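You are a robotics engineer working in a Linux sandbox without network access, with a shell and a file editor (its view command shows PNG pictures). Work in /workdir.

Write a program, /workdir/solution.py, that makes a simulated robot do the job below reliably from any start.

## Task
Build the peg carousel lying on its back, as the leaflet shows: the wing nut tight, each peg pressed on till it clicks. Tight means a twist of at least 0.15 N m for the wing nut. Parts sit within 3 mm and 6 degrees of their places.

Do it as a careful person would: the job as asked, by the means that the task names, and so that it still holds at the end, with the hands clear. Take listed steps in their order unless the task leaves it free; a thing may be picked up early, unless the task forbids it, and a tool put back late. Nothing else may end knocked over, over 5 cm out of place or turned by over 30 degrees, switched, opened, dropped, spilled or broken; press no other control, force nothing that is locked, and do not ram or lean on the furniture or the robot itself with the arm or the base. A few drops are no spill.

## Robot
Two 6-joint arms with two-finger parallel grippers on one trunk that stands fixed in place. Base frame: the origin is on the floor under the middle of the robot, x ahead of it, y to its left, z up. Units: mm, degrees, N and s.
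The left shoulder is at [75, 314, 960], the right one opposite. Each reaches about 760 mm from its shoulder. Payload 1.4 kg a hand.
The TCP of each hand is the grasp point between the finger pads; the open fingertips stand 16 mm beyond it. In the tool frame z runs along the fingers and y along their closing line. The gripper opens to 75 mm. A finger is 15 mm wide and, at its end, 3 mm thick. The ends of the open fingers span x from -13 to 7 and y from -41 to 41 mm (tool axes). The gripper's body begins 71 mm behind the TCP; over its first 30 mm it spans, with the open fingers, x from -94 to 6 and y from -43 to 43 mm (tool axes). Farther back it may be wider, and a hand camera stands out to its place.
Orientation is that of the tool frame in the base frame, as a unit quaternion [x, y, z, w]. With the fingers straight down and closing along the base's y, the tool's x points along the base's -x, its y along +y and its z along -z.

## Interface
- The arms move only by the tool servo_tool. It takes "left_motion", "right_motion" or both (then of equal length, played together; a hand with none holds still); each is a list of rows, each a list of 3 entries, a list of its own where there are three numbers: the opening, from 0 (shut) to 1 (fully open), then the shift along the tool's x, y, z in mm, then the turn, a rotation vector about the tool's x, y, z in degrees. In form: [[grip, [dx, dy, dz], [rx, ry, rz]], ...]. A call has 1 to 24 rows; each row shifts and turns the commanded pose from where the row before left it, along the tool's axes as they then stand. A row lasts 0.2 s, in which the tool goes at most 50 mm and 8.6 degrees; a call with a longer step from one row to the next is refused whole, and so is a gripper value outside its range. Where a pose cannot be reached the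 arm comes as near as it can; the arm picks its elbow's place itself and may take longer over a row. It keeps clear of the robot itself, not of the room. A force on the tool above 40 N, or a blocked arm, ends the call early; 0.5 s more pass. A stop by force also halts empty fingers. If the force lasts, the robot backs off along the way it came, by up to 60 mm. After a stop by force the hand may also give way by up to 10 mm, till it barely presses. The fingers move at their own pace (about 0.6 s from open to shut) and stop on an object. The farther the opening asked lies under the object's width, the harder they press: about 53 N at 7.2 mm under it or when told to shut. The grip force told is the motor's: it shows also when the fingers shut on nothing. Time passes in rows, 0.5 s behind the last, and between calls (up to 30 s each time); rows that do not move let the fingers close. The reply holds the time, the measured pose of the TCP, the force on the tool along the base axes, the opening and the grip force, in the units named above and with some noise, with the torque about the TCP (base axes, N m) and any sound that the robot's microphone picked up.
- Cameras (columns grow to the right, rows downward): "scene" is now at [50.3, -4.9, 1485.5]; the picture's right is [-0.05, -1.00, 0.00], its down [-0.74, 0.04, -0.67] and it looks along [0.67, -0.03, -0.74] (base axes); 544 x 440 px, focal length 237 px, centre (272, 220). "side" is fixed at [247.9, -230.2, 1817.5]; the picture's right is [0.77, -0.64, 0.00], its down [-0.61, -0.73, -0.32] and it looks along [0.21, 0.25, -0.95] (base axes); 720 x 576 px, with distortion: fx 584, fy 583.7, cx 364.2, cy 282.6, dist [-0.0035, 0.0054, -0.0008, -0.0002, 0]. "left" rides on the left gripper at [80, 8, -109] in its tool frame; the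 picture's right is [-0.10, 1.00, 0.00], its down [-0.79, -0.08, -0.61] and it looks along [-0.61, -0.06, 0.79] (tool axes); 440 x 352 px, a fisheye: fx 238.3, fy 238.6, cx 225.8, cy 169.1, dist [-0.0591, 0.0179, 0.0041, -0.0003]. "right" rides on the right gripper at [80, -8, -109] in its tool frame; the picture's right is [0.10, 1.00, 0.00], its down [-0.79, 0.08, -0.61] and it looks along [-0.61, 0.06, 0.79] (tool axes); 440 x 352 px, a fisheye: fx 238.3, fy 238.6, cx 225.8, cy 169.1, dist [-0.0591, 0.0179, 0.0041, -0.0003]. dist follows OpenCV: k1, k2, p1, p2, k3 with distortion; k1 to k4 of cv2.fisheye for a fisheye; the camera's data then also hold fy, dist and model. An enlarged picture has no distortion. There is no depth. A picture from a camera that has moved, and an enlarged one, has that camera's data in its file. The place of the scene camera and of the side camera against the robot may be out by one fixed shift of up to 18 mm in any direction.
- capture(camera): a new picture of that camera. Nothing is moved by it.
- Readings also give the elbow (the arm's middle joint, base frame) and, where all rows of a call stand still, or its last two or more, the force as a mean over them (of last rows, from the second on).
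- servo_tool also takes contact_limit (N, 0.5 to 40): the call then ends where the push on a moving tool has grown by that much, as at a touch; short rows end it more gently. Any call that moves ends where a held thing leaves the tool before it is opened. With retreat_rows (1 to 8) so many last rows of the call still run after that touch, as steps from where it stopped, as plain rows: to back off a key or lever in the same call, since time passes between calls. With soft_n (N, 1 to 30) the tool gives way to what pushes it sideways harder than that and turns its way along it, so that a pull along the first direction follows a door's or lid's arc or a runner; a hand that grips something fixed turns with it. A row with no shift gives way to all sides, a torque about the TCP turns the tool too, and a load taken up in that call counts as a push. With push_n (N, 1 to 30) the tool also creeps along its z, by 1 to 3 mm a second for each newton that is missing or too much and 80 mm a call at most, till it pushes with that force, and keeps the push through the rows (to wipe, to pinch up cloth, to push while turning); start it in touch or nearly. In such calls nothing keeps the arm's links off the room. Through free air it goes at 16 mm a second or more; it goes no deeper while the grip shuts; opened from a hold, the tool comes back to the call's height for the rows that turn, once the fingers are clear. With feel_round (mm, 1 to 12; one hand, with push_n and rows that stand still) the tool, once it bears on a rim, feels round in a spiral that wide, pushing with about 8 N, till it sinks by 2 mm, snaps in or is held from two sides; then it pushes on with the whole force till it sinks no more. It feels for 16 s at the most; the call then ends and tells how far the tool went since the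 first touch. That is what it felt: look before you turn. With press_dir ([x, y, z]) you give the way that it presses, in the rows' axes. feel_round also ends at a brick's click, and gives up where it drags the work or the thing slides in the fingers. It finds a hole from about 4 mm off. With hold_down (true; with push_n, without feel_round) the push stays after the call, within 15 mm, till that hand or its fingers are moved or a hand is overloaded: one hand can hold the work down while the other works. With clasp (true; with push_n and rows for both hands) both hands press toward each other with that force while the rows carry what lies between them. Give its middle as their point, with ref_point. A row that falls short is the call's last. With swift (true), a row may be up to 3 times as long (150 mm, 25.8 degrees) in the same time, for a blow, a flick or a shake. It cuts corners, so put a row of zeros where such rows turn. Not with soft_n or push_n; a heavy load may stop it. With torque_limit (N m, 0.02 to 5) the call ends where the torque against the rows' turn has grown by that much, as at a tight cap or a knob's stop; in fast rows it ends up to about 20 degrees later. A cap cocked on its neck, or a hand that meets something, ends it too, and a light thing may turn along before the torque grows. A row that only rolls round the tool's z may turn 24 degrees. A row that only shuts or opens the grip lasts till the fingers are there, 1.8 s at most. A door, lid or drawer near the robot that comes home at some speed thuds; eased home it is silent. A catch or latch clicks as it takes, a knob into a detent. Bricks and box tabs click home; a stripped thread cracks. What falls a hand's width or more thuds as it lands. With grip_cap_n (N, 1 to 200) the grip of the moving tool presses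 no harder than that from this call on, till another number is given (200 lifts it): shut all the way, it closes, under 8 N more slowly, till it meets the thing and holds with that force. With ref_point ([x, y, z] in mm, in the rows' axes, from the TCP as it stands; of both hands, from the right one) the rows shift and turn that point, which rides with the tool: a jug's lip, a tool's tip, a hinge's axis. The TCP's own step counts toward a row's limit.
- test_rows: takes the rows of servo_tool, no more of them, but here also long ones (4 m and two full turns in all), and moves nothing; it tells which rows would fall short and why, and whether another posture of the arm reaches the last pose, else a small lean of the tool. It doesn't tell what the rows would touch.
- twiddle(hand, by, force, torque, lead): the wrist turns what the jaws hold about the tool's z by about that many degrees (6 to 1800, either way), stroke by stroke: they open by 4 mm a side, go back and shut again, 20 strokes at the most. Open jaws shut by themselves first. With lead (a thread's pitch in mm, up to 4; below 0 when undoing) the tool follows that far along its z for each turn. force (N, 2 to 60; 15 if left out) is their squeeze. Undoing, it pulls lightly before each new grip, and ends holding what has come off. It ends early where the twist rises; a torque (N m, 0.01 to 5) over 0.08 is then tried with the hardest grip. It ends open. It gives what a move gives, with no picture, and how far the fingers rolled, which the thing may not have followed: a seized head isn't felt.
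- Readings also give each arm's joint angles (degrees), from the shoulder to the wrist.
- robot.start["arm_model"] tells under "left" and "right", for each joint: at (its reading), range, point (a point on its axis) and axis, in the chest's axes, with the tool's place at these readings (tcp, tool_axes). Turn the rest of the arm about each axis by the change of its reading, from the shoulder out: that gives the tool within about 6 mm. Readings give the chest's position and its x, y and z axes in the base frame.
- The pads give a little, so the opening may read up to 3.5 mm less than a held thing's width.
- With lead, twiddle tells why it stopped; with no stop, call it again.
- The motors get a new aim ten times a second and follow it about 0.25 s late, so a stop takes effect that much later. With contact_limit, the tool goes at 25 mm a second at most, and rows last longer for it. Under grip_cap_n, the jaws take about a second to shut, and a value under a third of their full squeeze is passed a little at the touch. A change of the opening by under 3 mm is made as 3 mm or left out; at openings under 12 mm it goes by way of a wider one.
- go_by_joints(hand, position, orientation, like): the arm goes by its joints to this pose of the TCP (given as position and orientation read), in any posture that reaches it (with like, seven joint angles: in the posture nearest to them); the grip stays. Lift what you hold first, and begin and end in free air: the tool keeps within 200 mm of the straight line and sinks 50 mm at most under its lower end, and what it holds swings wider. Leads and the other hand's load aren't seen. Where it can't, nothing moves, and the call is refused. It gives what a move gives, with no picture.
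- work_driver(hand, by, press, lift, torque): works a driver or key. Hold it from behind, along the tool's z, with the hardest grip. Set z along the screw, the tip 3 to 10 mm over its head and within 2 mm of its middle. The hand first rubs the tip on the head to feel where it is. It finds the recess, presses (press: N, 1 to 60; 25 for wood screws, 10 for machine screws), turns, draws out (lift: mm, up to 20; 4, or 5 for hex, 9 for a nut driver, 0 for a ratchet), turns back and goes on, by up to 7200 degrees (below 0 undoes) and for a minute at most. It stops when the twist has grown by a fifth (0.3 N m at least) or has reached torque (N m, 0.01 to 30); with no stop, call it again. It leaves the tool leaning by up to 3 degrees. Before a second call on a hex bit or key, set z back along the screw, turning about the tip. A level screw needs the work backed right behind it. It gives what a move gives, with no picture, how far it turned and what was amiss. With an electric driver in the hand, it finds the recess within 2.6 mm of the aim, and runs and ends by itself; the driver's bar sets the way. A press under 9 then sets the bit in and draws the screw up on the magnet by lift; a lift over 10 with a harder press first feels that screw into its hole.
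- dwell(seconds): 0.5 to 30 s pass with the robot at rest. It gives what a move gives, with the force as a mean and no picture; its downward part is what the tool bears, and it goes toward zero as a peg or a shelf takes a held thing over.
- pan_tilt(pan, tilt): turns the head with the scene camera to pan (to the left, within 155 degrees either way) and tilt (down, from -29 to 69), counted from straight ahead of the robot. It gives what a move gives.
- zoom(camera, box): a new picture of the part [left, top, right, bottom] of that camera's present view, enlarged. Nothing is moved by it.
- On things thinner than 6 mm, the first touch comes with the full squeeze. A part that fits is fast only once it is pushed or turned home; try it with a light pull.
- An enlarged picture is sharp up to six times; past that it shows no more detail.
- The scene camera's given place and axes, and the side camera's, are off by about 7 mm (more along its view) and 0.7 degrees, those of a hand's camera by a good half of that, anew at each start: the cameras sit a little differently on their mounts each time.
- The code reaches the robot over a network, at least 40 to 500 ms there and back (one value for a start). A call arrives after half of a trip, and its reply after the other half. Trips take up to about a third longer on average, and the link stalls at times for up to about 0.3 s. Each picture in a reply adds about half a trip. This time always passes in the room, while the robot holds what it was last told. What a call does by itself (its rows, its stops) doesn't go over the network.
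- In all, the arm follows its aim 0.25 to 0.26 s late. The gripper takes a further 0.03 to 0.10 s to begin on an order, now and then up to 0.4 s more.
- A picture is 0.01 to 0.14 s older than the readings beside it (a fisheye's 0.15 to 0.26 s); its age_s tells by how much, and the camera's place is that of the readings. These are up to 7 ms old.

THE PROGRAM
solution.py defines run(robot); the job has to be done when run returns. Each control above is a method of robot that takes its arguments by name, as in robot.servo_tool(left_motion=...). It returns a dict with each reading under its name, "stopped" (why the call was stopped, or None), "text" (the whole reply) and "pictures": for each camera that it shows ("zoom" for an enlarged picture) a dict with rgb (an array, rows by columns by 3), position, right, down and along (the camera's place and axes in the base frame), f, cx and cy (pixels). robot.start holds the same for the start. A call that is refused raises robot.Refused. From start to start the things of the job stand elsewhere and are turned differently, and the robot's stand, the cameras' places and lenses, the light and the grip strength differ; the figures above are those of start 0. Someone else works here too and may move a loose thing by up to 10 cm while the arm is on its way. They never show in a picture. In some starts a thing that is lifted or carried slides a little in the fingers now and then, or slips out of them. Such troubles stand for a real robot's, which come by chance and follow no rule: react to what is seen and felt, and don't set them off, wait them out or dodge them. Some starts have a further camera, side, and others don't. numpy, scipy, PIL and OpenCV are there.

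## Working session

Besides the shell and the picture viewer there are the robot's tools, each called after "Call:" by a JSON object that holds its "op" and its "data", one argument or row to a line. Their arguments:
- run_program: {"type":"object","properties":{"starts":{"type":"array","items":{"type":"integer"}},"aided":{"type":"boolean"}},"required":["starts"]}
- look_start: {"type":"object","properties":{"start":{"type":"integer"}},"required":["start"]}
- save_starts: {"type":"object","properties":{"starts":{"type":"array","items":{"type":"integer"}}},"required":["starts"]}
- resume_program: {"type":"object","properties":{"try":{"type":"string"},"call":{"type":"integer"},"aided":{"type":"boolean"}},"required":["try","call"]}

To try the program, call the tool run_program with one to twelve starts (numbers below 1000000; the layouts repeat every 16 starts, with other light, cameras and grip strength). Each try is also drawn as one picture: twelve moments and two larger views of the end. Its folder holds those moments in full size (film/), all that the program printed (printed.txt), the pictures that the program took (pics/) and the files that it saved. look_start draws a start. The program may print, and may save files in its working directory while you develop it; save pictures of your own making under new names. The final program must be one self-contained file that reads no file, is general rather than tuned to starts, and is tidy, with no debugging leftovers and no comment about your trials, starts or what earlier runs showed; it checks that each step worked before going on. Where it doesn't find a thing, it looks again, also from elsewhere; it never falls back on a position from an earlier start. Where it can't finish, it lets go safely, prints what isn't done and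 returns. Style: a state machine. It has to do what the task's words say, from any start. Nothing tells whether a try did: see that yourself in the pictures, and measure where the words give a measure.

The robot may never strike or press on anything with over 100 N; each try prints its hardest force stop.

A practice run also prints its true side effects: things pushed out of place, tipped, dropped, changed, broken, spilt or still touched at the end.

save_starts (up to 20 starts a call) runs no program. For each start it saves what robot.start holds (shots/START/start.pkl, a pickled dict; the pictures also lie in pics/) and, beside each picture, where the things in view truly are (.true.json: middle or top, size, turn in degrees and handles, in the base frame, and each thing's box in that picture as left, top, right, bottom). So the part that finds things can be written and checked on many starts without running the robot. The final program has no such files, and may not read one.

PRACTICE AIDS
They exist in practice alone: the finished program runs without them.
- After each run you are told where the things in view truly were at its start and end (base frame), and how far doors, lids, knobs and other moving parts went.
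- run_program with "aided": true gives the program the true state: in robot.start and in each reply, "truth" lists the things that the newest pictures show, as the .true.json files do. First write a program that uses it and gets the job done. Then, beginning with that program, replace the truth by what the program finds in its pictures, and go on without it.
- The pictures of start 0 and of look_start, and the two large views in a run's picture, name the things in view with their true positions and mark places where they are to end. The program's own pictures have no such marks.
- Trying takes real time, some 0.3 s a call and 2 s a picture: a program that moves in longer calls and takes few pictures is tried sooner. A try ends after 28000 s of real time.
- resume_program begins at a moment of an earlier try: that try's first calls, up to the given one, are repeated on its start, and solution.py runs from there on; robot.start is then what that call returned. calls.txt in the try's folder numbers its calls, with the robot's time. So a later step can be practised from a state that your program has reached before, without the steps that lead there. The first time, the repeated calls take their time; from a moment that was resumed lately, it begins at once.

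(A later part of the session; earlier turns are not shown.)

View /workdir/runs/046_start136/film.png

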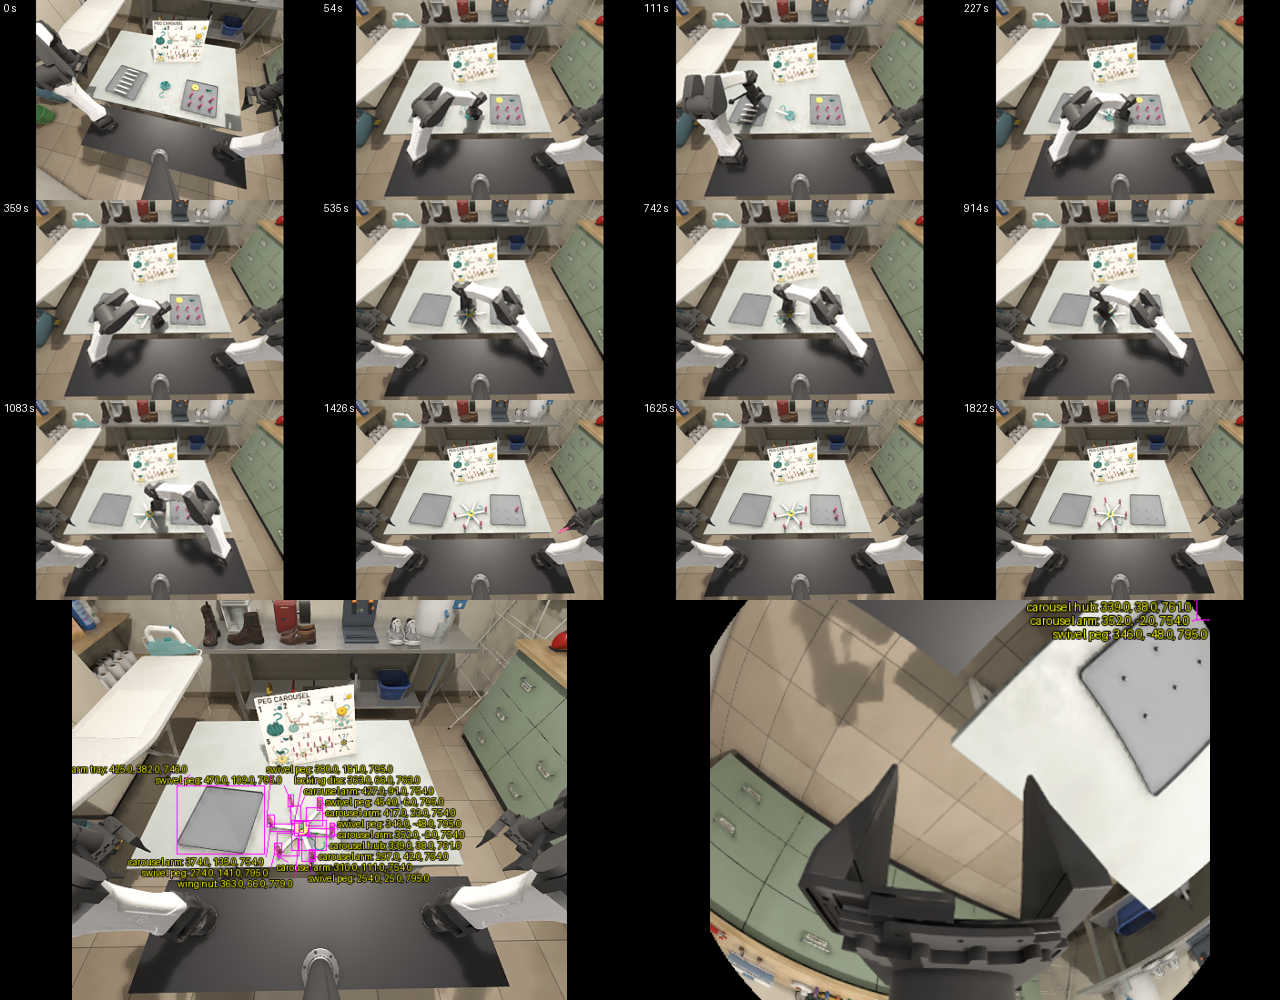

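```bash
cd /workdir && ls runs/046_start136 runs/046_start136/film && cat runs/046_start136/printed.txt && head -20 runs/046_start136/calls.txt && grep -n -i -E "click|crack|thud" runs/046_start136/calls.txt | head -30; cat src/j_job.py
```

```text
runs/046_start136:
calls.txt
film
film.png
pics
printed.txt
solution.py

runs/046_start136/film:
00_0s.png
01_54s.png
02_111s.png
03_227s.png
04_359s.png
05_535s.png
06_742s.png
07_914s.png
08_1083s.png
09_1426s.png
10_1625s.png
11_1822s.png
fetch: a part is not where it was seen before
look_down: an arm is not where it was seen before
press: stopped in row 3 (right hand): the arm was blocked; the commanded pose is now the measured one
press: stopped in row 3 (right hand): the arm was blocked; the commanded pose is now the measured one
The carousel is built.
1 4.9 s servo_tool
2 5.2 s zoom
3 10.3 s servo_tool
4 10.5 s zoom
5 12.1 s pan_tilt
6 12.4 s capture
7 12.8 s zoom
8 14.4 s zoom
9 14.8 s zoom
10 15.2 s zoom
11 16.4 s zoom
12 24.3 s servo_tool
13 26.1 s servo_tool
14 27.0 s go_by_joints
15 27.3 s zoom
16 28.1 s zoom
17 33.1 s servo_tool
18 34.1 s go_by_joints
19 34.3 s zoom
20 36.3 s servo_tool
# ---------------------------------------------------------------------------------------------
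# The state machine: each state is a method that returns the next one
# ---------------------------------------------------------------------------------------------
MOST_TROUBLES, MOST_SHIFTS, MOST_STROKES, MOST_PLANS = 6, 6, 36, 120
HOVER, FLEX = 4.5, 0.7
PEG_PRESSES, MOST_LEAD = (8, 13, 17, 20, 23, 26, 29, 32), 140.0
SEARCH_PLACES = np.array([(370, 330), (540, 330), (540, 110), (370, 110)])
TIGHT_TWIST, OVER_WINGS, MOST_CREEP = 0.23, 22.0, 15.0
SLIDES = [pose((x, 0, z), about(1, swing)) for x in range(-12, 13, 4) for z in (-4, 0, 4) for swing in (-8, 0, 8)]
PEG_AIMS = (0.3, 0.3, 1.8, -1.2)


class Job:
    def __init__(self, robot):
        self.robot, self.table = robot, Table(robot)
        self.hands = {side: Hand(robot, side) for side in ("left", "right")}
        self.hand = self.hands["left"]
        self.task = self.step = self.part = self.held = self.base = self.turn = None
        self.stroke = self.home = self.located = None
        self.arm_height, self.touch, self.gripped = TABLE_Z, 0.0, 0.0
        self.troubles = self.shifts = self.strokes = self.plans = 0
        self.twists, self.failed, self.shoved = [0.1], [], False

    def run(self):
        state = self.survey
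        state = DBG.get("state") or state  # dbg
        while state is not None:
            trace("STATE", state.__name__)  # dbg
            checkpoint(self, state)  # dbg
            try:
                state = state()
            except (Trouble, self.robot.Refused) as trouble:
                print(f"{state.__name__}: {trouble}")
                trace("TROUBLE", trouble)  # dbg
                self.troubles += 1
                state = self.recover if self.troubles < MOST_TROUBLES + 3 else None
        undone = [step.kind.name for step in self.table.steps if not step.done or step in self.table.unseen]
        undone += ["tightening the wing nut"] * (not self.table.tight)
        print("Not done: " + ", ".join(undone) if undone else "The carousel is built.")

    # ----- helpers ---------------------------------------------------------------------------
    @property
    def height(self):
        """A height at which the hand in use, and what it holds, passes over everything."""
        return 850.0 if self.hand.side == "left" and self.table.pending(ARMS) else 905.0

    def site(self):
        return choose_site(self.hands.values() if not self.table.tight else [self.hands[PEGS.side]], self.table)

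    def in_hand(self):
        return [(self.step.kind.shape, self.hand.tool @ self.held)] if self.part else []

    def sight(self, shape, guess, radius, others=(), turns=(0,), level=True):
        """Finds an upright thing with the camera of the hand in use."""
        others, fit = list(others) + self.in_hand(), Fit(guess)
        for radius in (radius, radius + 18):
            if not fit.good(0.5):
                view = self.hand.look(shape.around(guess, radius + 8))
                found = find_shape(view, shape, guess, radius, others, turns)
                if radius > 25 and found.good(0.4):
                    view = self.hand.look(shape.around(found.T, 8))
                    found = find_shape(view, shape, found.T, 4, others)
                fit = max(found, fit, key=Fit.merit)
        show(view, [(shape, fit.T)], f"sight {fit.share:.2f}", others)  # dbg
        if not (fit.good(0.5) or fit.good(0.4, 300)):
            raise Trouble("a part is not where it was seen before")
        T = upright(self.hand.level_by(fit, guess[2, 3]), guess[2, 3]) if level else upright(fit.T, fit.T[2, 3])
        trace("sight", fit.share, fit.count, "raw", (fit.T - guess)[:3, 3], "now", (T - guess)[:2, 3], wrap(yaw_of(T) - yaw_of(guess)), "zero", self.hand.chain.zero)  # dbg
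        return T

    def sight_hub(self, radius, turns=(-6, 0, 6)):
        table = self.table
        table.hub = self.sight(table.carousel(), table.hub, radius, turns=turns)

    def sight_nut(self, turns):
        table = self.table
        nut = self.sight(NUT, table.hub @ table.nut.place, 9, turns=turns, level=False)
        table.hub = flat(*nut[:2, 3], TABLE_Z, yaw_of(table.hub))
        table.nut.place = inv(table.hub) @ nut
        return nut

    def close_in(self, kind, grasp):
        """From just short of a grasp, goes in and grips."""
        hand = self.hand
        hand.move(hand.line(backed_off(grasp, 15)), pace=0.2)
        hand.steer(backed_off(grasp, 15), 2.0)
        hand.move(hand.line(grasp), pace=0.12)
        self.take(kind, grasp)

    def take(self, kind, grasp):
        hand = self.hand
        hand.steer(grasp, 1.2)
        trace("grasp error", (inv(grasp) @ hand.tool)[:3, 3], rotvec(inv(grasp) @ hand.tool))  # dbg
        hand.grip(0)
        self.gripped = hand.width
        trace("width", hand.width)  # dbg
        if not -4.5 < hand.width - kind.width < 2.5:
            raise Trouble(f"the fingers have missed the {kind.name}")

    def pick(self, kind, seats):
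        """Takes the loose part that is easiest to bring to one of these seats. Tells whether there was any."""
        table, hand = self.table, self.hand
        parts, grasp = [part for part in table.loose if part.kind.shape is kind.shape], None
        while grasp is None:
            options = [(part, *choose_grasp(hand, table, kind, part, seats, self.failed)) for part in parts]
            if not any(np.isfinite(option[1]) for option in options):
                return False
            part, _, grasp, _, hand.opening = min(options, key=lambda o: o[1] + apart(o[0].T, table.hub) / 200)
            parts.remove(part)
            hand.move(hand.route(backed_off(part.T @ grasp, 60), self.height))
            hand.reset_aim()
            seen = self.sight(kind.shape, part.T, 25, turns=kind.sways)
            table.correct((seen - part.T)[:3, 3])
            part.T = seen
            _, grasp, held, hand.opening = choose_grasp(hand, table, kind, part, seats, self.failed)
            trace("grasp", kind.name, part.T[:2, 3], _, hand.opening, grasp is not None and rotvec(grasp @ pose(turn=tool_turn(0).T)))  # dbg
        self.failed.append(grasp)
        if row_share(hand.tool, backed_off(part.T @ grasp, 50)) > 2.5:
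            hand.move(hand.route(backed_off(part.T @ grasp, 50), self.height))
        hand.move(hand.line(backed_off(part.T @ grasp, 50), backed_off(part.T @ grasp, 28)), pace=0.5)
        hand.steer(backed_off(part.T @ grasp, 28), 5.0)
        part.T = self.sight(kind.shape, part.T, 4, table.strewn(part))
        if apart(part.T, seen) > 12:
            raise Trouble(f"the {kind.name} has moved")
        self.close_in(kind, part.T @ grasp)
        table.loose.remove(part)
        self.part, self.held = part, held @ pose(((inv(hand.tool @ held) @ part.T)[:3, 3] * (1, 0, 1)))
        return True

    def let_go(self, opening, back=30.0):
        hand = self.hand
        hand.relax()
        hand.grip(opening)
        self.held = self.part = None
        hand.clicked = False
        if back:
            hand.move(hand.line(shifted(hand.tool, back * UP)), pace=0.2)

    @property
    def seat(self):
        carrier = self.step.carrier
        return self.base @ (inv(carrier.seat) if carrier else pose()) @ self.step.seat @ self.turn

    def measure_held(self, slack):
        """Finds the held part in a close picture, also where it has slid or swung between the pads."""
        hand, kind = self.hand, self.step.kind
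        part, others = hand.tool @ self.held, self.table.built()
        view = hand.look(apply(part, kind.focus))
        fit = fit_shape(view, kind.shape, part, slack, others, (20, 12, 8, 5, 3, 2.5))
        if not fit.good(0.7):
            fit = max([fit] + [fit_shape(view, kind.shape, hand.tool @ slide @ self.held, kind.play, others,
                                         (12, 8, 5, 3, 2.5)) for slide in SLIDES], key=Fit.merit)
        show(view, [(kind.shape, fit.T)], f"held {fit.share:.2f}", others)  # dbg
        if not fit.good(0.46, 25):
            raise Trouble(f"the {kind.name} is not to be seen in the fingers")
        trace("held", fit.share, fit.count, (inv(part) @ fit.T)[:3, 3], rotvec(inv(part) @ fit.T))  # dbg
        self.held = inv(hand.tool) @ fit.T

    def measure_hub(self, first):
        table, hand, others = self.table, self.hand, self.in_hand()
        if first:
            view = hand.look(HUB.around(table.hub, 24))
            fit = find_shape(view, table.carousel(), table.hub, 22, others, (-4, 0, 4), (10, 10, 3, 1, 1, 6))
            show(view, [(table.carousel(), fit.T)], f"first {fit.share:.2f}", others)  # dbg
            table.hub = fit.T
        view = hand.look(HUB.around(table.hub, 6))
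        slack = (8, 8, 8, 3, 3, 6) if first else (6, 6, 3, 1, 1, 4)
        fit = find_shape(view, table.carousel(), table.hub, 4, others, (-4, 0, 4), slack)
        show(view, [(table.carousel(), fit.T)], f"hub {fit.share:.2f}", others)  # dbg
        trace("hub fit", fit.share, fit.count)  # dbg
        if not fit.good(0.38):
            raise Trouble("the hub is not where it was seen before")
        self.base = table.hub = hand.level_by(fit, TABLE_Z) if first else fit.T

    def measure_arm(self, first):
        """Finds the arm that is to carry the peg. Its height is not taken from the picture, and its
        lengthwise place only where its end shows, which a peg close over it may hide."""
        table, arm = self.table, self.step.carrier
        others = self.in_hand() + table.built(arm)
        guess = upright(table.hub @ arm.place, self.arm_height)
        view = self.hand.look(apply(guess, ring(40 if first else 36, ARM_TOP, (ARM_STUD - 16, 0))))

        def best_fit(alongs, asides, slack):
            starts = [guess @ flat(along, aside / 2, 0, 0.3 * aside) for along in alongs for aside in asides]
            return max((fit_shape(view, ARM, T, (slack, 2, 0.1, 0.1, 0.1, 2), others, (12, 8, 5, 3, 2.5))
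                        for T in starts), key=Fit.surplus)

        if first:
            fit = best_fit((0, -4, 4, -8, 8), range(-24, 25, 4), 2.0)
        else:
            fit, free = best_fit([0], (0, -3, 3), 0.2), best_fit((0, -2.5, 2.5), (0, -3, 3), 1.5)
            fit = free if free.surplus() > fit.surplus() + 6 else fit
        show(view, [(ARM, fit.T)], f"arm {fit.share:.2f}", others)  # dbg
        trace("arm fit", fit.share, fit.count, (inv(guess @ pose((96, 0, 17))) @ fit.T @ pose((96, 0, 17)))[:2, 3], yaw_of(inv(guess) @ fit.T))  # dbg
        if not fit.good(0.5, 30):
            raise Trouble("an arm is not where it was seen before")
        self.take_arm(fit.T)

    def take_arm(self, T):
        """Takes in the pose of the peg's arm, which has some play in its slot."""
        table, arm = self.table, self.step.carrier
        self.base = upright(T, self.arm_height)
        arm.place = arm.seat @ flat(0, 0, 0, np.clip(yaw_of(inv(table.hub @ arm.seat) @ T), -5, 5))
        self.step.place = arm.place @ inv(arm.seat) @ self.step.seat
        table.hub = upright(T @ inv(arm.place), TABLE_Z)

    def feel_arm(self, rise):
        """Takes in that touch has found the arm this much higher than it was thought."""
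        self.arm_height = np.clip(self.arm_height + np.clip(rise, -3.5, 3.5), TABLE_Z - 5, TABLE_Z + 4)
        trace("feel", rise, "arm height", self.arm_height)  # dbg

    @property
    def offset(self):
        """The held part's pose from its seat."""
        return inv(self.seat) @ self.hand.tool @ self.held

    def measure(self, first=False, down=False):
        """Finds the held part and what it goes onto, unless it is down on an arm, which it then hides."""
        kind = self.step.kind
        self.measure_held(kind.play if first else np.minimum(kind.play, 1.0))
        if not self.step.carrier:
            self.measure_hub(first)
        elif not down:
            self.measure_arm(first)
        trace("measure off", self.offset[:3, 3], rotvec(self.offset), "base", self.base[2, 3], np.degrees(self.base[:2, 2]), true_offset(self), "zero", self.hand.chain.zero)  # dbg

    def landing(self, height):
        """The turn of the shoulder alone that brings the part to this height over its seat, and its pose then."""
        hand = self.hand
        turns = np.arange(-5, 8, 0.05)
        poses = [inv(self.seat) @ hand.chain.forward(hand.joints + turn * SHOULDER) @ self.held
                 for turn in turns]
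        best = int(np.argmin([abs(T[2, 3] - height) for T in poses]))
        return turns[best], poses[best]

    # ----- states ----------------------------------------------------------------------------
    def survey(self):
        """With both hands aside, finds everything with the head's camera."""
        for hand in self.hands.values():
            hand.park(905.0)
            if hand.opening and not hand.mount_known:
                hand.find_fingers()
        self.located = None
        return self.plan if self.table.survey(self.part and self.part.kind) else self.search

    def search(self):
        """Looks for what the head has not found with the hands' cameras, from over the table."""
        views = []
        for hand in self.hands.values():
            for x, y in SEARCH_PLACES * (1, np.sign(hand.chain.base[1])):
                over = pose((x, y, TABLE_Z), tool_turn(0, 15))
                hand.move(hand.route(hand.chain.within_reach(backed_off(over, 185)), 905.0))
                views.append(hand.look(ring(140, TABLE_Z, (x, y))))
            hand.park(905.0)
        if not self.table.survey(self.part and self.part.kind, views):
            raise Trouble("the hub or the next part is nowhere to be seen standing")
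        return self.plan

    def plan(self):
        """Chooses the next task and the hand for it."""
        table = self.table
        self.plans += 1
        if self.plans > MOST_PLANS:
            self.troubles = max(self.troubles, MOST_TROUBLES)
            raise Trouble("the job makes no headway")
        if table.nut.done and not table.tight:
            self.step, self.task = table.nut, self.reach_nut
< truncated lines 315-340 >
...and is not self.hand:
            self.hand.park(905.0)
            self.hand = hand
        return self.task if self.located is hand else self.locate

    def locate(self):
        """Finds the hub with the hand's own camera, which ties the head's view to that hand."""
        table, hand, before = self.table, self.hand, self.table.hub
        poses = [pose(before[:3, 3], tool_turn(yaw, pitch)) @ pose((-15, 0, 0))
                 for yaw in ALL_ROUND for pitch in (0, 12, 24, 36)]
        poses = [backed_off(T, (T[2, 3] - self.height) / T[2, 2]) for T in poses]
        hand.move(hand.route(min(poses, key=lambda T: strain(hand, T) + angle_between(-UP, T[:3, 2]) / 10
                                 + abs(hand.chain.inverse(T)[5]) / 50), self.height))
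        hand.reset_aim()
        self.sight_hub(48)
        if self.located is not hand:
            table.head_errors.clear()
            table.correct((table.hub - before)[:3, 3])
        if table.nut.done and not self.part:
            self.sight_nut(NUTS.sways)
        self.located = hand
        return self.task if apart(before, table.hub) < 25 else self.plan

    def make_room(self):
        """Pushes a tray a little aside, once, where the two leave the carousel too little room."""
        hand, self.shoved = self.hand, True
        start, way = choose_shove(hand, self.table)
        if start is None:
            return self.plan
        hand.opening = 0.0
        hand.move(hand.route(shifted(start, 30 * UP), self.height))
        hand.move(hand.line(shifted(start, 6 * UP)), pace=0.2)
        hand.steer(start, 2.0, (0, 0, FINGER_TIP))
        hand.move(hand.line(shifted(start, way)), pace=0.08)
        trace("shoved", (hand.tool - start)[:3, 3], hand.force)  # dbg
        hand.move(hand.line(shifted(hand.tool, 40 * UP - 0.15 * way)), pace=0.3)
        hand.grip(FULL_OPENING)
        return self.survey

    def shift_hub(self):
        """Puts the hub where there is room, turned so that the next seats can be reached."""
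        table, hand = self.table, self.hand
        self.shifts += 1
        if self.shifts > MOST_SHIFTS:
            raise Trouble("the hub will not stay within reach")
        kind, site = table.handle()[0], self.site()[0]
        grasp, turn = choose_shift(self.hands[self.step.kind.side], [hand], table, site)[1:]
        target = flat(*site, yaw_of(table.hub) + turn)
        trace("shift", hand.side, table.hub[:2, 3], yaw_of(table.hub), "to", target[:2, 3], yaw_of(target), "grasp", rotvec(grasp @ pose(turn=tool_turn(0).T)))  # dbg
        hand.opening = kind.opening
        hand.move(hand.route(backed_off(table.hub @ table.handle()[1] @ grasp, 32), self.height))
        hand.reset_aim()
        self.sight_hub(18)
        if kind is WINGS:
            self.sight_nut((-8, 0, 8))
        self.close_in(kind, table.hub @ table.handle()[1] @ grasp)
        grasp = inv(table.hub) @ hand.tool
        if table.riders():
            way = hub_way(table.hub, site, turn + 3.0 * np.sign(turn) * (kind is HUBS), 20) + [target]
            hand.move(hand.line(*(shifted(hub, -1.0 * UP) @ grasp for hub in way)), pace=0.45)
        else:
            hand.move(hand.route(shifted(target, 12 * UP) @ grasp, hand.tool[2, 3] + 45), pace=0.5)
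            hand.move(hand.line(shifted(target, -5 * UP) @ grasp), pace=0.08)
        table.hub = upright(hand.tool @ inv(grasp), TABLE_Z)
        self.let_go(kind.opening, 45)
        self.sight_hub(16, (-12, -6, 0, 6, 12))
        trace("hub off target", (inv(target) @ table.hub)[:2, 3], yaw_of(inv(target) @ table.hub))  # dbg
        return self.plan

    def fetch(self):
        """Takes a part for the step in hand."""
        kind = self.step.kind
        if not self.pick(kind, kind.variants(self.table.hub @ self.step.seat)):
            return self.rearrange
        self.task = self.carry
        return self.locate if kind is PEGS else self.carry

    def rearrange(self):
        """Takes a part that lies too awkwardly to be mounted from there, to lay it down in a better place."""
        table, hand, kind = self.table, self.hand, self.step.kind
        places = kind in SPARE and easy_places(hand, table, kind, kind.variants(table.hub @ self.step.seat))
        if not (places and self.pick(SPARE[kind], places)):
            raise Trouble(f"no {kind.name} is to be had")
        self.troubles += 1
        points, origin = obstacles(table.strewn()), self.part.T
        self.part.T = min(places, key=lambda T: strain(hand, T @ inv(self.held), SPARE[kind].opening, points)
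                          + kind.shape.distance(T, origin) / 100)
        self.task = self.put_back
        return self.put_back

    def carry(self):
        """Brings the part over its seat, high enough to see what is under it."""
        table, hand, kind = self.table, self.hand, self.step.kind
        seat, points = table.hub @ self.step.seat, obstacles(table.strewn())
        if step_cost(hand, table, table.hub, self.step, self.held) > 16 + 4 * self.shifts:
            return self.plan
        self.turn = min(kind.variants(pose()), key=lambda turn: [
            seat_strain(hand, kind, seat @ turn @ inv(self.held), near) for near in (points, None)])
        self.arm_height = TABLE_Z - 1
        hand.move(hand.route(shifted(seat @ self.turn, (kind.entry + kind.lookout) * UP) @ inv(self.held), self.height))
        return self.look_down

    def look_down(self):
        """From well above the seat, finds how the part lies in the fingers and where it has to go."""
        self.hand.reset_aim()
        self.measure(first=True)
        return self.align

    def align(self):
        """Hovers so that lowering the shoulder alone will put the part on its pin or stud."""
        hand, kind = self.hand, self.step.kind
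        meet = kind.entry + (PEG_AIMS[self.step.tries % len(PEG_AIMS)] if kind is PEGS else -1.0)
        for attempt in range(6):
            entry = self.seat @ pose((0, 0, meet))
            joints = hand.chain.inverse(entry @ inv(self.held))
            lever = np.linalg.norm((entry[:3, 3] - hand.chain.base)[:2]) - SHOULDER_OUT
            hover = hand.chain.forward(joints - SHOULDER * np.degrees((kind.entry + HOVER - meet) / lever))
            if row_share(hand.tool, hover) > 0.2:
                hand.move(hand.line(shifted(hover, 3 * UP)), pace=0.15)
            hand.steer(hover, 0.6 * kind.tolerance, apply(self.held, (0, 0, 0)))
            self.measure()
            off = self.landing(meet)[1]
            trace("landing", off[:2, 3], rotvec(off))  # dbg
            lined_up = np.linalg.norm(off[:2, 3]) < kind.tolerance * (1 + 0.15 * attempt)
            if lined_up and np.abs(rotvec(off)).max() < 2.5 and self.offset[2, 3] > kind.entry + 1.5:
                return self.insert
        raise Trouble(f"the {kind.name} will not line up")

    def insert(self):
        """Lowers the part onto its pin or stud, and looks whether it has gone down."""
        hand, kind = self.hand, self.step.kind
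        hand.clicked = False
        aim = hand.joints
        for turn in (self.landing(kind.entry - 4)[0] + FRICTION_BAND[1] + 0.3, 0.7, 0.7):
            if self.offset[2, 3] > kind.entry - 2:
                hand.send([aim + SHOULDER * turn * share for share in (1 / 3, 2 / 3, 1, 1, 1)])
                aim = aim + SHOULDER * turn
                trace("entered", self.offset[:3, 3], hand.force)  # dbg
        for push in (2, 6):
            if self.offset[2, 3] < kind.entry - 2 or kind is PEGS:
                hand.move(hand.line(shifted(hand.tool, (kind.rest - push - self.offset[2, 3]) * UP)), pace=0.05)
            self.measure(down=True)
            self.touch = self.offset[2, 3]
            if kind is PEGS or not kind.rest + 3.5 < self.touch < kind.entry - 3:
                break
        trace("force", hand.force)  # dbg
        if kind is PEGS:
            return self.press if self.touch < kind.entry + 1 else self.lift_off
        return self.release if self.touch < kind.rest + 3.5 else self.lift_off

    def lift_off(self):
        """Lifts a part that has not gone home, to line it up again."""
        hand, kind = self.hand, self.step.kind
        if kind is PEGS:
            self.feel_arm(self.touch + FLEX - kind.entry)
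        hand.move(hand.line(shifted(hand.tool, (kind.entry + kind.lookout - self.offset[2, 3]) * UP)), 0.15)
        self.step.tries += 1
        if self.step.tries % len(PEG_AIMS) == 0:
            self.table.awkward += [outer_end(self.table.hub, self.step)] * 2
            raise Trouble(f"the {kind.name} will not go down")
        return self.look_down

    def press(self):
        """Presses the peg harder and harder till it clicks."""
        hand = self.hand
        joints = hand.joints
        for force in PEG_PRESSES:
            aim = joints + hand.give(joints, self.held[:3, 3], -force * UP)
            if np.linalg.norm((hand.nominal.forward(aim) - hand.read)[:3, 3]) > MOST_LEAD:
                break
            hand.send([aim] * 3)
            trace("press", force, hand.force, self.offset[:3, 3])  # dbg
            if hand.clicked:
                return self.release
        hand.send([joints] * 3)
        self.measure(down=True)
        home = self.offset[2, 3] < self.touch - 6 and np.linalg.norm(self.offset[:2, 3]) < 3
        return self.release if home else self.lift_off

    def release(self):
        """Lets go, and checks that the part has stayed on its seat."""
        table, hand, step = self.table, self.hand, self.step
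        place = self.seat if step.carrier else hand.tool @ self.held
        self.let_go(step.kind.width + 16, 22)
        table.hub = upright(table.hub, TABLE_Z)
        if step is table.nut:
            step.place = inv(table.hub) @ upright(place, place[2, 3])
        view = hand.look(step.kind.shape.around(place, 8))
        fit = find_shape(view, step.kind.shape, place, 8, table.built(), slack=(4, 4, 4, 3, 3, 6))
        show(view, [(step.kind.shape, fit.T)], f"released {fit.share:.2f}", table.built())  # dbg
        trace("released", fit.share, fit.count, (inv(place) @ fit.T)[:3, 3], rotvec(inv(place) @ fit.T))  # dbg
        step.done = fit.good(0.5, 25) or step.kind is PEGS
        if not fit.good(0.5, 25):
            raise Trouble(f"the {step.kind.name} is not to be seen on its seat")
        self.troubles, self.shifts, self.failed = 0, 0, []
        return self.plan

    def reach_nut(self):
        """Brings the open fingers over the nut."""
        table, hand = self.table, self.hand
        nut = table.hub @ table.nut.place
        grasp, end = self.stroke = choose_stroke([hand], nut[:3, 3])[1:]
        if grasp is None:
            return self.plan
        trace("stroke", hand.side, rotvec(grasp @ pose(turn=tool_turn(90).T)), end)  # dbg
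        hand.opening = FULL_OPENING
        hand.move(hand.route(flat(*nut[:3, 3] + 30 * UP, end + 90) @ grasp, nut[2, 3] + 70))
        self.sight_hub(16)
        self.home = self.sight_nut(range(-90, 90, 10))[:3, 3]
        return self.screw

    def screw(self):
        """One stroke on the wing nut, pressing down so that the table holds the carousel against the twist.

        The carousel creeps meanwhile, so each stroke also leans toward where it stood at first."""
        table, hand, (grasp, end) = self.table, self.hand, self.stroke
        self.strokes += 1
        if self.strokes > MOST_STROKES:
            raise Trouble("the wing nut does not get tight")
        nut = table.hub @ table.nut.place
        start = end + 10 + (yaw_of(nut) - end - 10) % 180
        now = end + 90 + wrap(yaw_of(hand.tool @ inv(grasp)) - end - 90)
        over = nut[:3, 3] + OVER_WINGS * UP
        hand.move(hand.line(*(flat(*over, yaw) @ grasp for yaw in np.linspace(now, start, 12))), pace=0.85)
        hand.reset_aim()
        nut = self.sight_nut((-8, 0, 8))
        start += wrap(yaw_of(nut) - start, 180)
        hand.move(hand.line(*(flat(*nut[:3, 3] + z * UP, start) @ grasp for z in (OVER_WINGS - 4, 1))), pace=0.15)
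        self.take(WINGS, flat(*nut[:3, 3], start) @ grasp)
        axis = (hand.tool @ inv(grasp))[:3, 3]
        homeward = np.clip(self.home - axis, -8, 8) * (1, 1, 0) / 180
        trace("homeward", homeward * 180)  # dbg
        load = (inv(grasp)[:3, 3], -SCREW_PRESS * UP)
        hand.move([hand.joints] * 3, load=load)
        yaws = np.linspace(start, end, int((start - end) / 36) + 2)
        for first, last in zip(yaws, yaws[1:]):
            way = [flat(*axis + (start - yaw) * homeward, yaw) @ grasp for yaw in np.linspace(first, last, 6)[1:]]
            hand.move([hand.chain.inverse(T) for T in way], 0.85, load)
            self.twists.append(hand.twist)
            table.tight = hand.twist - np.median(self.twists) > TIGHT_TWIST
            if table.tight:
                break
        trace("twists", np.array(self.twists[-len(yaws) + 1:]) * 100, "force", hand.force, "z", nut[2, 3])  # dbg
        table.nut.place = flat(*table.nut.place[:3, 3], yaw_of(inv(table.hub) @ hand.tool @ inv(grasp)))
        self.let_go(FULL_OPENING, OVER_WINGS + 3)
        if table.tight:
            return self.survey
        return self.screw if apart(nut, pose(self.home)) < MOST_CREEP else self.plan

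    def put_back(self):
        """Sets the held part down at its place on the tray; a peg goes beside the pin that it stood on."""
        table, hand, part = self.table, self.hand, self.part
        places = [shifted(part.T, 20 * (part.kind is PEGS) * heading(yaw)) for yaw in ALL_ROUND]
        place = min(places, key=lambda T: tray_gap(table.trays, T[:3, 3]))
        hand.move(hand.route(shifted(place, 12 * UP) @ inv(self.held), self.height))
        hand.steer(shifted(place, 12 * UP) @ inv(self.held), 1.0, self.held[:3, 3])
        hand.move(hand.line(shifted(place, -3 * UP) @ inv(self.held)), pace=0.05)
        self.let_go(hand.width + 16)
        return self.survey if self.troubles < MOST_TROUBLES else self.leave

    def recover(self):
        """After a trouble: keeps a part that is still held for one more look round, else frees the hand."""
        hand = self.hand
        hand.relax()
        if self.part and hand.width > self.gripped - 4:
            if self.part.kind is PEGS and hand.clicked:
                return self.release
            return self.survey if self.troubles == 1 and self.task != self.put_back else self.put_back
        trace("TRUTH", [(t["name"], t["centre"], t["yaw"], t["tilt"]) for _, _, t in true_poses()])  # dbg
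        if not hand.opening:
            self.let_go(hand.width + 16)
        return self.survey if self.troubles < MOST_TROUBLES else self.leave

    def inspect(self):
        """With the hands clear, looks whether every part is in its place."""
        following = self.survey()
        return following if self.table.pending() else None

    def leave(self):
        for hand in self.hands.values():
            hand.park(905.0)


def run(robot):
    Job(robot).run()
```

```bash
cd /workdir && cat src/c_parts.py | sed -n 1,140p; for d in runs/045_start*; do echo $d; grep -a "twists" $d/log.txt | tail -3 | cut -c1-170; done
```

```text
# ---------------------------------------------------------------------------------------------
# The parts of the kit, each with its origin at the bottom of its bore or stud, and the fingers
# ---------------------------------------------------------------------------------------------
TABLE_Z, TRAY_Z = 740.0, 744.0
PIN_RADIUS, PIN_TOP, CENTRE_STUD_TOP = 21.0, 15.8, 43.9
ARM_LENGTH, ARM_STUD, ARM_UNDERSIDE, ARM_TOP, ARM_STUD_TOP = 105.0, 96.0, 4.1, 17.4, 28.0
ARM_EYE, DISC_TOP, NUT_TOP, PEG_TOP = 7.5, 10.0, 22.0, 74.0
HOOK_YAW = 30.0
HOOK_WIRE = np.array([(x, 0, 3) for x in range(46, 73, 2)] + [(92, 0, 3) + 20 * heading(a) for a in range(-180, 50, 6)])
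SLOT_ORDER = (60, 0, 300, 240, 180, 120)


def hub_shape():
    solids = [lathe([(40.9, 0), (40.9, 3.35)], TEAL, sides=72),
              lathe([(3.9, 3.35), (3.9, 42.6), (2.8, CENTRE_STUD_TOP)], TEAL)]
    wall = [(x, side * (x * np.tan(np.pi / 6) - gap / np.cos(np.pi / 6)), z)
            for z, inner, gap in ((3.35, 30.7, 7.57), (13.7, 30.7, 7.57), (PIN_TOP, 31.0, 8.97))
            for x in (inner, 38.15) for side in (-1, 1)]
    for yaw in SLOT_ORDER:
        solids.append(lathe([(3.35, 3.35), (3.35, 14.5), (2.2, PIN_TOP)], TEAL,
                            at=heading(yaw)[:2] * PIN_RADIUS))
        solids.append(Solid(apply(flat(0, 0, 0, yaw + 30), wall), TEAL))
    hook = heading(HOOK_YAW)
    return Shape(solids, mute=[rod(38 * hook + 3 * UP, 72 * hook + 3 * UP, 3.3, HIDDEN)])


def arm_shape():
    def block(x0, x1, z0, z1, half):
        return slab([(x0, z0), (x1, z0), (x0, z1), (x1, z1)], half, WHITE)

    return Shape([block(2.7, ARM_LENGTH, ARM_UNDERSIDE, ARM_TOP, 6.92),
                  lathe([(ARM_EYE, ARM_UNDERSIDE), (ARM_EYE, ARM_TOP)], WHITE, sides=36),
                  block(22.4, 33.55, 0, ARM_UNDERSIDE, 5.95),
                  block(88.9, 104.3, 0, ARM_UNDERSIDE, 5.95)],
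                 rims=[rim(3.82, ARM_TOP)],
                 mute=[lathe([(3.5, ARM_TOP), (3.5, 26.9), (2.3, ARM_STUD_TOP)], WHITE, at=(ARM_STUD, 0))])


def disc_shape():
    return Shape([lathe([(26.9, 0), (28, 1.3), (28, 8.6), (26.9, DISC_TOP)], YELLOW, sides=60)],
                 rims=[rim(6.0, DISC_TOP, 1.0)])


def nut_shape():
    wing = [(6.0, 0.6), (21.0, 9.8), (21.1, NUT_TOP), (13.0, NUT_TOP), (6.0, 11.9)]
    return Shape([lathe([(8.95, 0), (8.95, 11.5)], TEAL, sides=32)]
                 + [slab([(side * x, z) for x, z in wing], 2.53, TEAL) for side in (-1, 1)],
                 rims=[rim(4.4, 11.5)])


def peg_shape():
    leg = [(9.15, 13.35), (6.6, 13.35), (1.75, 41.5), (6.75, 41.5)]
    jaw = [(1.75, 41.5), (6.75, 41.5), (5.6, 67.9), (3.05, PEG_TOP), (0.05, 70.85), (0.05, 57.0)]
    solids = [lathe([(7.5, 0), (7.5, 12.5)], PINK, sides=32)]
    solids += [slab([(side * x, z) for x, z in outline], 6.1, PINK)
               for outline in (leg, jaw) for side in (-1, 1)]
    return Shape(solids, mute=[rod((0, -6.4, 42), (0, 6.4, 42), 3.2, HIDDEN),
                               lathe([(7.4, 12), (7.4, 15), (6, 18)], HIDDEN)])


def finger_shape(side, colour, margin=0.0):
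    """One finger in the tool frame, with its pad at y = 0."""
    sections = [(15.95 + margin, 6.4, -6.6, 0.0, 2.55), (-11.5, 7.2, -28.0, 0.4, 7.0),
                (-49.15, 6.9, -61.7, 3.0, 23.1), (-66.0, 6.8, -74.5, 3.0, 26.1)]
    return [Solid([(x, side * y, z) for z, front, back, inner, outer in pair
                   for x in (front + margin, back - margin) for y in (inner - margin, outer + margin)], colour)
            for pair in zip(sections, sections[1:])]


HUB, ARM, DISC, NUT, PEG = hub_shape(), arm_shape(), disc_shape(), nut_shape(), peg_shape()
FINGERS = {side: Shape(finger_shape(side, HIDDEN, 1.0)) for side in (-1, 1)}
PALM = Shape([slab([(8, -59), (8, -120), (-94, -120), (-94, -59)], 70, HIDDEN, spacing=50)])
OPEN_FINGERS = Shape([Solid(solid.corners + (0, side * 37.5, 0), BLACK)
                      for side in (-1, 1) for solid in finger_shape(side, BLACK)], mute=PALM.solids)


runs/045_start121
[610] twists [8. 8. 8. 4. 5.] force [-0.1 -2.1 24. ] z 768.53
[627] twists [10.  8.  8. 10.  1.  2.] force [-0.1 -1.  23.2] z 768.06
[642] twists [12.  6.  8. 16. 31.] force [ 0.7 -1.7 23.3] z 767.50
runs/045_start122
[499] twists [8. 9. 9. 5. 9.] force [ 1.2  1.9 22.3] z 769.46
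[516] twists [ 5.  8.  8. 10.  7. 12.] force [ 0.4  0.  23.1] z 768.65
[529] twists [ 8. 10.  7. 12. 20. 33.] force [ 0.3 -1.2 20.7] z 768.32
runs/045_start123
[560] twists [12.  8. 11.  8.  6.  8.] force [ 3.   2.9 22.2] z 767.78
[577] twists [ 7.  4.  9. 10.  5. 10.] force [ 2.4  1.5 21.9] z 767.38
[595] twists [ 6.  6.  9. 11. 20. 35.] force [ 3.   1.  21.7] z 766.66
runs/045_start124
[513] twists [ 6. 10.  9.  8.  6.  7.] force [ 1.2  0.  22. ] z 768.36
[530] twists [ 9.  8. 10.  8.  4.  6.] force [-0.2 -1.3 24.3] z 767.65
[545] twists [ 5.  6.  8. 11. 32.] force [ 1.  -0.1 22.5] z 767.10
runs/045_start125
[520] twists [4. 7. 7. 8. 3. 8.] force [ 1.4  0.5 22.9] z 770.57
[536] twists [ 5.  8. 10.  4.  5. 23.] force [ 0.7 -0.5 21.9] z 769.87
[548] twists [ 8. 10.  4.  5. 23. 34.] force [ 1.5 -0.2 23.3] z 769.28
runs/045_start126
[581] twists [8. 7. 6. 4. 7. 7.] force [ 0.3 -0.2 23.4] z 769.52
[598] twists [ 8.  9. 10.  9.  5.  4.] force [ 0.2 -0.5 22.3] z 768.91
[614] twists [ 5. 11. 11. 20. 32.] force [ 0.5 -0.4 22.2] z 768.34
runs/045_start127
[652] twists [10. 13.  6.  8.  5. 11.] force [ 4.1  1.7 20.9] z 767.76
[669] twists [8. 7. 9. 8. 3. 5.] force [ 2.6  1.2 22.6] z 767.43
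[688] twists [13. 10.  9. 10. 17. 35.] force [ 4.7  1.5 21.7] z 766.86
runs/045_start128
[550] twists [13. 12.  5.  5.  6.  7.] force [-0.6 -0.5 23. ] z 768.36
[566] twists [ 8. 10. 11. 10.  4.  5.] force [ 1.1 -2.  23.3] z 767.65
[580] twists [ 4.  5. 13. 14. 23. 41.] force [-0.7 -1.2 22.2] z 766.90
runs/045_start129
[528] twists [ 7.  5.  8. 10.  7.  9.] force [ 1.4  0.4 22.1] z 768.31
[547] twists [ 7.  9.  8.  5. 10. 14.] force [ 0.6  1.5 22.8] z 767.89
[560] twists [ 8.  5. 10. 14. 26. 34.] force [-2.1 -2.4 20.1] z 767.62
runs/045_start130
[529] twists [ 7. 11.  8.  5.  6.] force [ 1.8  0.6 21.9] z 768.01
[546] twists [12.  5.  7.  5.  8.] force [ 0.7 -0.4 22.4] z 767.74
[563] twists [ 7.  4.  6. 10. 17. 36.] force [ 1.2  0.3 22.8] z 766.92
runs/045_start131
[549] twists [ 7.  7.  4.  8.  5. 10.] force [ 1.4 -0.6 21.8] z 769.86
[566] twists [6. 7. 9. 6. 5. 5.] force [-1.6 -2.1 22.3] z 769.15
[584] twists [10.  6. 10. 11. 18. 41.] force [ 0.5 -1.7 22. ] z 768.65
runs/045_start132
[555] twists [ 7. 11. 10. 10. 11.  7.] force [-0.6  0.3 21.6] z 768.60
[572] twists [9. 7. 7. 9. 9. 9.] force [-0.4 -0.4 23.6] z 768.22
[589] twists [ 8.  7. 11. 12. 22. 34.] force [ 0.9 -0.5 22.8] z 767.82
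```

```bash
cd /workdir && cat > /tmp/ends.py <<'E'
import numpy as np
# start: hub(x,y,yaw), arms, disc, pegs, nut  (true end places as told after run 046)
D={
133:((432,-53,123),[(531,-27,6),(430,-94,-119),(393,-36,-178),(423,24,125),(492,29,66),(501,-91,-56)],(463,-34),[(511,72,66),(578,-22,6),(347,-38,-177),(408,-135,61),(396,62,-55),(528,-130,-55)],(462,-33,-38)),
134:((487,-88,-55),[(388,-116,-173),(487,-46,64),(526,-102,5),(498,-165,-52),(429,-172,-113),(415,-53,128)],(456,-108),[(342,-122,8),(573,-98,5),(387,-17,-53),(507,-4,63),(411,-215,-114),(527,-202,-52)],(457,-109,140)),
135:((352,-87,2),[(322,-185,-117),(422,-121,1),(317,-65,122),(386,-63,61),(389,-183,-59),(284,-126,-178)],(353,-123),[(409,-22,61),(413,-223,-58),(237,-127,2),(469,-120,1),(301,-227,64),(292,-25,122)],(353,-124,-164)),
136:((339,38,140),[(417,23,-37),(374,135,82),(310,111,139),(297,42,-159),(352,-2,-97),(427,91,23)],(363,66),[(470,109,23),(254,25,-158),(454,-6,144),(380,181,-98),(274,141,139),(346,-48,83)],(363,66,-18)),
137:((490,-63,-58),[(390,-87,-175),(492,-22,61),(528,-80,1),(497,-140,-56),(428,-144,-115),(422,-24,122)],(458,-82),[(515,19,-120),(409,-186,-114),(523,-179,-56),(343,-91,-174),(575,-80,2),(397,16,-58)],(459,-82,138)),
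138:((391,51,-72),[(288,51,171),(401,93,51),(312,-13,-129),(424,27,-11),(380,-25,-69),(333,104,111)],(356,40),[(283,-50,52),(431,129,-129),(470,18,-8),(242,59,172),(397,-69,112),(316,148,-68)],(356,40,129)),
139:((432,-98,136),[(523,-50,19),(390,-90,-165),(406,-25,139),(441,-138,-104),(472,-3,79),(509,-118,-41)],(457,-71),[(430,-184,76),(567,-35,19),(544,-148,-42),(480,42,-101),(345,-102,16),(371,5,-41)],(458,-72,-22)),
140:((406,-1,20),[(408,-104,-98),(367,10,138),(432,33,79),(483,-11,23),(472,-79,-38),(354,-61,-158)],(418,-36),[(332,41,138),(402,-150,-98),(526,7,22),(509,-107,143),(441,79,-101),(311,-78,-158)],(419,-36,-137)),
141:((389,41,-104),[(302,97,139),(419,71,19),(404,3,-42),(338,-17,-101),(287,30,-162),(368,118,79)],(353,51),[(243,15,19),(464,86,-161),(377,164,-101),(267,127,138),(329,-63,79),(439,-27,-40)],(353,50,98)),
142:((488,-57,-56),[(389,-85,-173),(489,-17,62),(526,-75,2),(498,-134,-53),(429,-141,-113),(417,-21,126)],(458,-78),[(511,24,-119),(411,-184,67),(525,-172,-54),(342,-91,-173),(573,-73,2),(389,16,-54)],(457,-78,140)),
143:((407,-61,18),[(407,-164,-99),(368,-49,137),(434,-28,77),(484,-73,20),(472,-140,-39),(354,-119,-159)],(419,-96),[(508,-170,141),(445,18,77),(335,-17,-44),(399,-210,-98),(527,-57,21),(310,-135,21)],(419,-96,-148)),
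144:((398,44,115),[(500,56,-2),(400,122,118),(362,65,176),(463,-1,-62),(392,3,-124),(469,118,58)],(431,60),[(547,55,-2),(316,69,176),(379,163,117),(485,-43,-61),(366,-36,-124),(494,158,58)],(432,60,-51)),
}
w=lambda a,p=360:(a+p/2)%p-p/2
h=lambda a:np.array([np.cos(np.radians(a)),np.sin(np.radians(a))])
for s,(hub,arms,disc,pegs,nut) in D.items():
    c=np.array(nut[:2],float); arms=np.array(arms,float); pegs=np.array(pegs,float)
    da=w(arms[:,2]-hub[2],60); nom=arms[:,2]-da
    r=np.mean(np.linalg.norm(arms[:,:2]-c,axis=1))
    off=[np.linalg.norm(a[:2]-c-69.2*h(n)) for a,n in zip(arms,nom)]
    pe=[];pa=[]
    for p in pegs:
        a=arms[np.argmin(np.linalg.norm(arms[:,:2]-p[:2],axis=1))]
        pe.append(np.linalg.norm(p[:2]-a[:2]-46.7*h(a[2]))); pa.append(abs(w(p[2]-a[2],180)))
    print(s,'slots',len(set(np.round(w(nom-hub[2])/60).astype(int)%6)),'r %.1f'%r,'arm max %.1f mm %.0f deg'%(max(off),abs(da).max()),'| peg on its arm max %.1f mm %.0f deg'%(max(pe),max(pa)),'| disc %.1f'%np.linalg.norm(c-disc),'| nut vs hub',w(nut[2]-hub[2]))
E
python /tmp/ends.py
```

```text
133 slots 6 r 69.2 arm max 2.4 mm 3 deg | peg on its arm max 0.9 mm 1 deg | disc 1.4 | nut vs hub -161.0
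134 slots 6 r 69.5 arm max 2.4 mm 3 deg | peg on its arm max 1.1 mm 1 deg | disc 1.4 | nut vs hub -165.0
135 slots 6 r 69.0 arm max 1.5 mm 1 deg | peg on its arm max 0.7 mm 1 deg | disc 1.0 | nut vs hub -166.0
136 slots 6 r 69.4 arm max 1.8 mm 3 deg | peg on its arm max 1.0 mm 1 deg | disc 0.0 | nut vs hub -158.0
137 slots 6 r 69.0 arm max 2.6 mm 3 deg | peg on its arm max 0.9 mm 1 deg | disc 1.0 | nut vs hub -164.0
138 slots 6 r 69.0 arm max 3.4 mm 3 deg | peg on its arm max 0.8 mm 3 deg | disc 0.0 | nut vs hub -159.0
139 slots 6 r 69.4 arm max 3.3 mm 3 deg | peg on its arm max 1.2 mm 1 deg | disc 1.4 | nut vs hub -158.0
140 slots 6 r 69.2 arm max 1.8 mm 3 deg | peg on its arm max 0.8 mm 1 deg | disc 1.0 | nut vs hub -157.0
141 slots 6 r 69.2 arm max 2.0 mm 3 deg | peg on its arm max 1.3 mm 2 deg | disc 1.0 | nut vs hub -158.0
142 slots 6 r 69.0 arm max 2.7 mm 3 deg | peg on its arm max 1.3 mm 1 deg | disc 1.0 | nut vs hub -164.0
143 slots 6 r 69.1 arm max 2.8 mm 3 deg | peg on its arm max 1.2 mm 1 deg | disc 0.0 | nut vs hub -166.0
144 slots 6 r 69.2 arm max 3.0 mm 3 deg | peg on its arm max 1.0 mm 1 deg | disc 1.0 | nut vs hub -166.0
```

```bash
cd /workdir && cat /tmp/plain.py; ls runs/045_start121 | head -40; ls runs/045_start121 | wc -l; ls dev tools; cat shots/0/pics/*scene*.true.json 2>/dev/null | head -60 || find shots/0
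```

```text
import sys; sys.path.insert(0,'/workdir/dev')
from lib import *
def run(robot):
    dev_run(robot)
calls.pkl
calls.txt
ck_0000.pkl
ck_0011.pkl
ck_0016.pkl
ck_0023.pkl
ck_0032.pkl
ck_0037.pkl
ck_0053.pkl
ck_0055.pkl
ck_0060.pkl
ck_0071.pkl
ck_0073.pkl
ck_0077.pkl
ck_0090.pkl
ck_0094.pkl
ck_0098.pkl
ck_0100.pkl
ck_0105.pkl
ck_0118.pkl
ck_0120.pkl
ck_0125.pkl
ck_0137.pkl
ck_0138.pkl
ck_0142.pkl
ck_0161.pkl
ck_0165.pkl
ck_0169.pkl
ck_0180.pkl
ck_0181.pkl
ck_0185.pkl
ck_0195.pkl
ck_0199.pkl
ck_0203.pkl
ck_0215.pkl
ck_0217.pkl
ck_0221.pkl
ck_0229.pkl
ck_0233.pkl
ck_0237.pkl
340
dev:
__pycache__
base.py
cad.py
cal.py
exp.py
fitall.py
fitall2.py
fitfinger.py
fithub.py
lib.py
t_arm.py
t_arm2.py
t_cal.py
t_cross.py
t_ekf.py
t_hub.py
t_kin.py
t_moved.py
t_pegs.py
t_plan.py
t_stroke.py
t_survey.py
truth.py

tools:
build.py
calls.py
dbg.py
ed.py
lg.sh
mont.py
multi.py
pics.py
plotj.py
reg.py
stiff.py
tab.py
top.py
{"time_s": 0.0, "things": [{"name": "carousel hub", "centre": [474.0, 116.0, 761.0], "size": [82.0, 156.0, 45.0], "yaw": 79.0, "tilt": 0, "foot_top_z": [739.0, 784.0], "box": [221, 254, 247, 296]}, {"name": "carousel arm", "centre": [414.0, 337.0, 758.0], "size": [112.0, 14.0, 28.0], "yaw": -95.0, "tilt": 0, "foot_top_z": [744.0, 772.0], "box": [143, 289, 180, 296]}, {"name": "carousel arm", "centre": [457.0, 333.0, 758.0], "size": [112.0, 14.0, 28.0], "yaw": -95.0, "tilt": 0, "foot_top_z": [744.0, 772.0], "box": [149, 277, 183, 284]}, {"name": "carousel arm", "centre": [500.0, 330.0, 758.0], "size": [112.0, 14.0, 28.0], "yaw": -95.0, "tilt": 0, "foot_top_z": [744.0, 772.0], "box": [154, 266, 187, 273]}, {"name": "carousel arm", "centre": [543.0, 326.0, 758.0], "size": [112.0, 14.0, 28.0], "yaw": -95.0, "tilt": 0, "foot_top_z": [744.0, 772.0], "box": [158, 255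, 190, 262]}, {"name": "carousel arm", "centre": [586.0, 323.0, 758.0], "size": [112.0, 14.0, 28.0], "yaw": -95.0, "tilt": 0, "foot_top_z": [744.0, 772.0], "box": [162, 245, 194, 252]}, {"name": "carousel arm", "centre": [629.0, 319.0, 758.0], "size": [112.0, 14.0, 28.0], "yaw": -95.0, "tilt": 0, "foot_top_z": [744.0, 772.0], "box": [166, 236, 196, 243]}, {"name": "locking disc", "centre": [623.0, -160.0, 749.0], "size": [56.0, 53.0, 10.0], "yaw": -91.0, "tilt": 0, "foot_top_z": [744.0, 754.0], "box": [298, 231, 313, 244]}, {"name": "swivel peg", "centre": [463.0, -133.0, 781.0], "size": [18.0, 15.0, 74.0], "yaw": -91.0, "tilt": 0, "foot_top_z": [744.0, 817.0], "box": [302, 262, 308, 277]}, {"name": "swivel peg", "centre": [462.0, -208.0, 781.0], "size": [18.0, 15.0, 74.0], "yaw": -91.0, "tilt": 0, "foot_top_z": [744.0, 817.0], "box": [324, 261, 331, 276]}, {"name": "swivel peg", "centre": [462.0, -283.0, 781.0], "size": [18.0, 15.0, 74.0], "yaw": -91.0, "tilt": 0, "foot_top_z": [744.0, 817.0], "box": [345, 261, 354, 276]}, {"name": "swivel peg", "centre": [533.0, -134.0, 781.0], "size": [18.0, 15.0, 74.0], "yaw": -91.0, "tilt": 0, "foot_top_z": [744.0, 817.0], "box": [299, 245, 306, 259]}, {"name": "swivel peg", "centre": [532.0, -209.0, 781.0], "size": [18.0, 15.0, 74.0], "yaw": -91.0, "tilt": 0, "foot_top_z": [744.0, 817.0], "box": [320, 244, 327, 259]}, {"name": "swivel peg", "centre": [532.0, -284.0, 781.0], "size": [18.0, 15.0, 74.0], "yaw": -91.0, "tilt": 0, "foot_top_z": [744.0, 817.0], "box": [340, 243, 349, 258]}, {"name": "wing nut", "centre": [622.0, -265.0, 755.0], "size": [42.0, 17.0, 22.0], "yaw": -91.0, "tilt": 0, "foot_top_z": [744.0, 766.0], "box": [327, 233, 338, 239]}, {"name": "arm tray", "centre": [522.0, 328.0, 746.0], "size": [260.0, 270.0, 13.0],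 "yaw": -95.0, "tilt": 0, "foot_top_z": [740.0, 753.0], "box": [119, 233, 216, 304]}]}
```

```bash
cd /workdir && ls src; cat src/z_*.py | head -220
```

```text
a_head.py
b_shapes.py
c_parts.py
d_view.py
e_kin.py
f_hand.py
g_find.py
h_plan.py
i_table.py
j_job.pycat: 'src/z_*.py': No such file or directory
```

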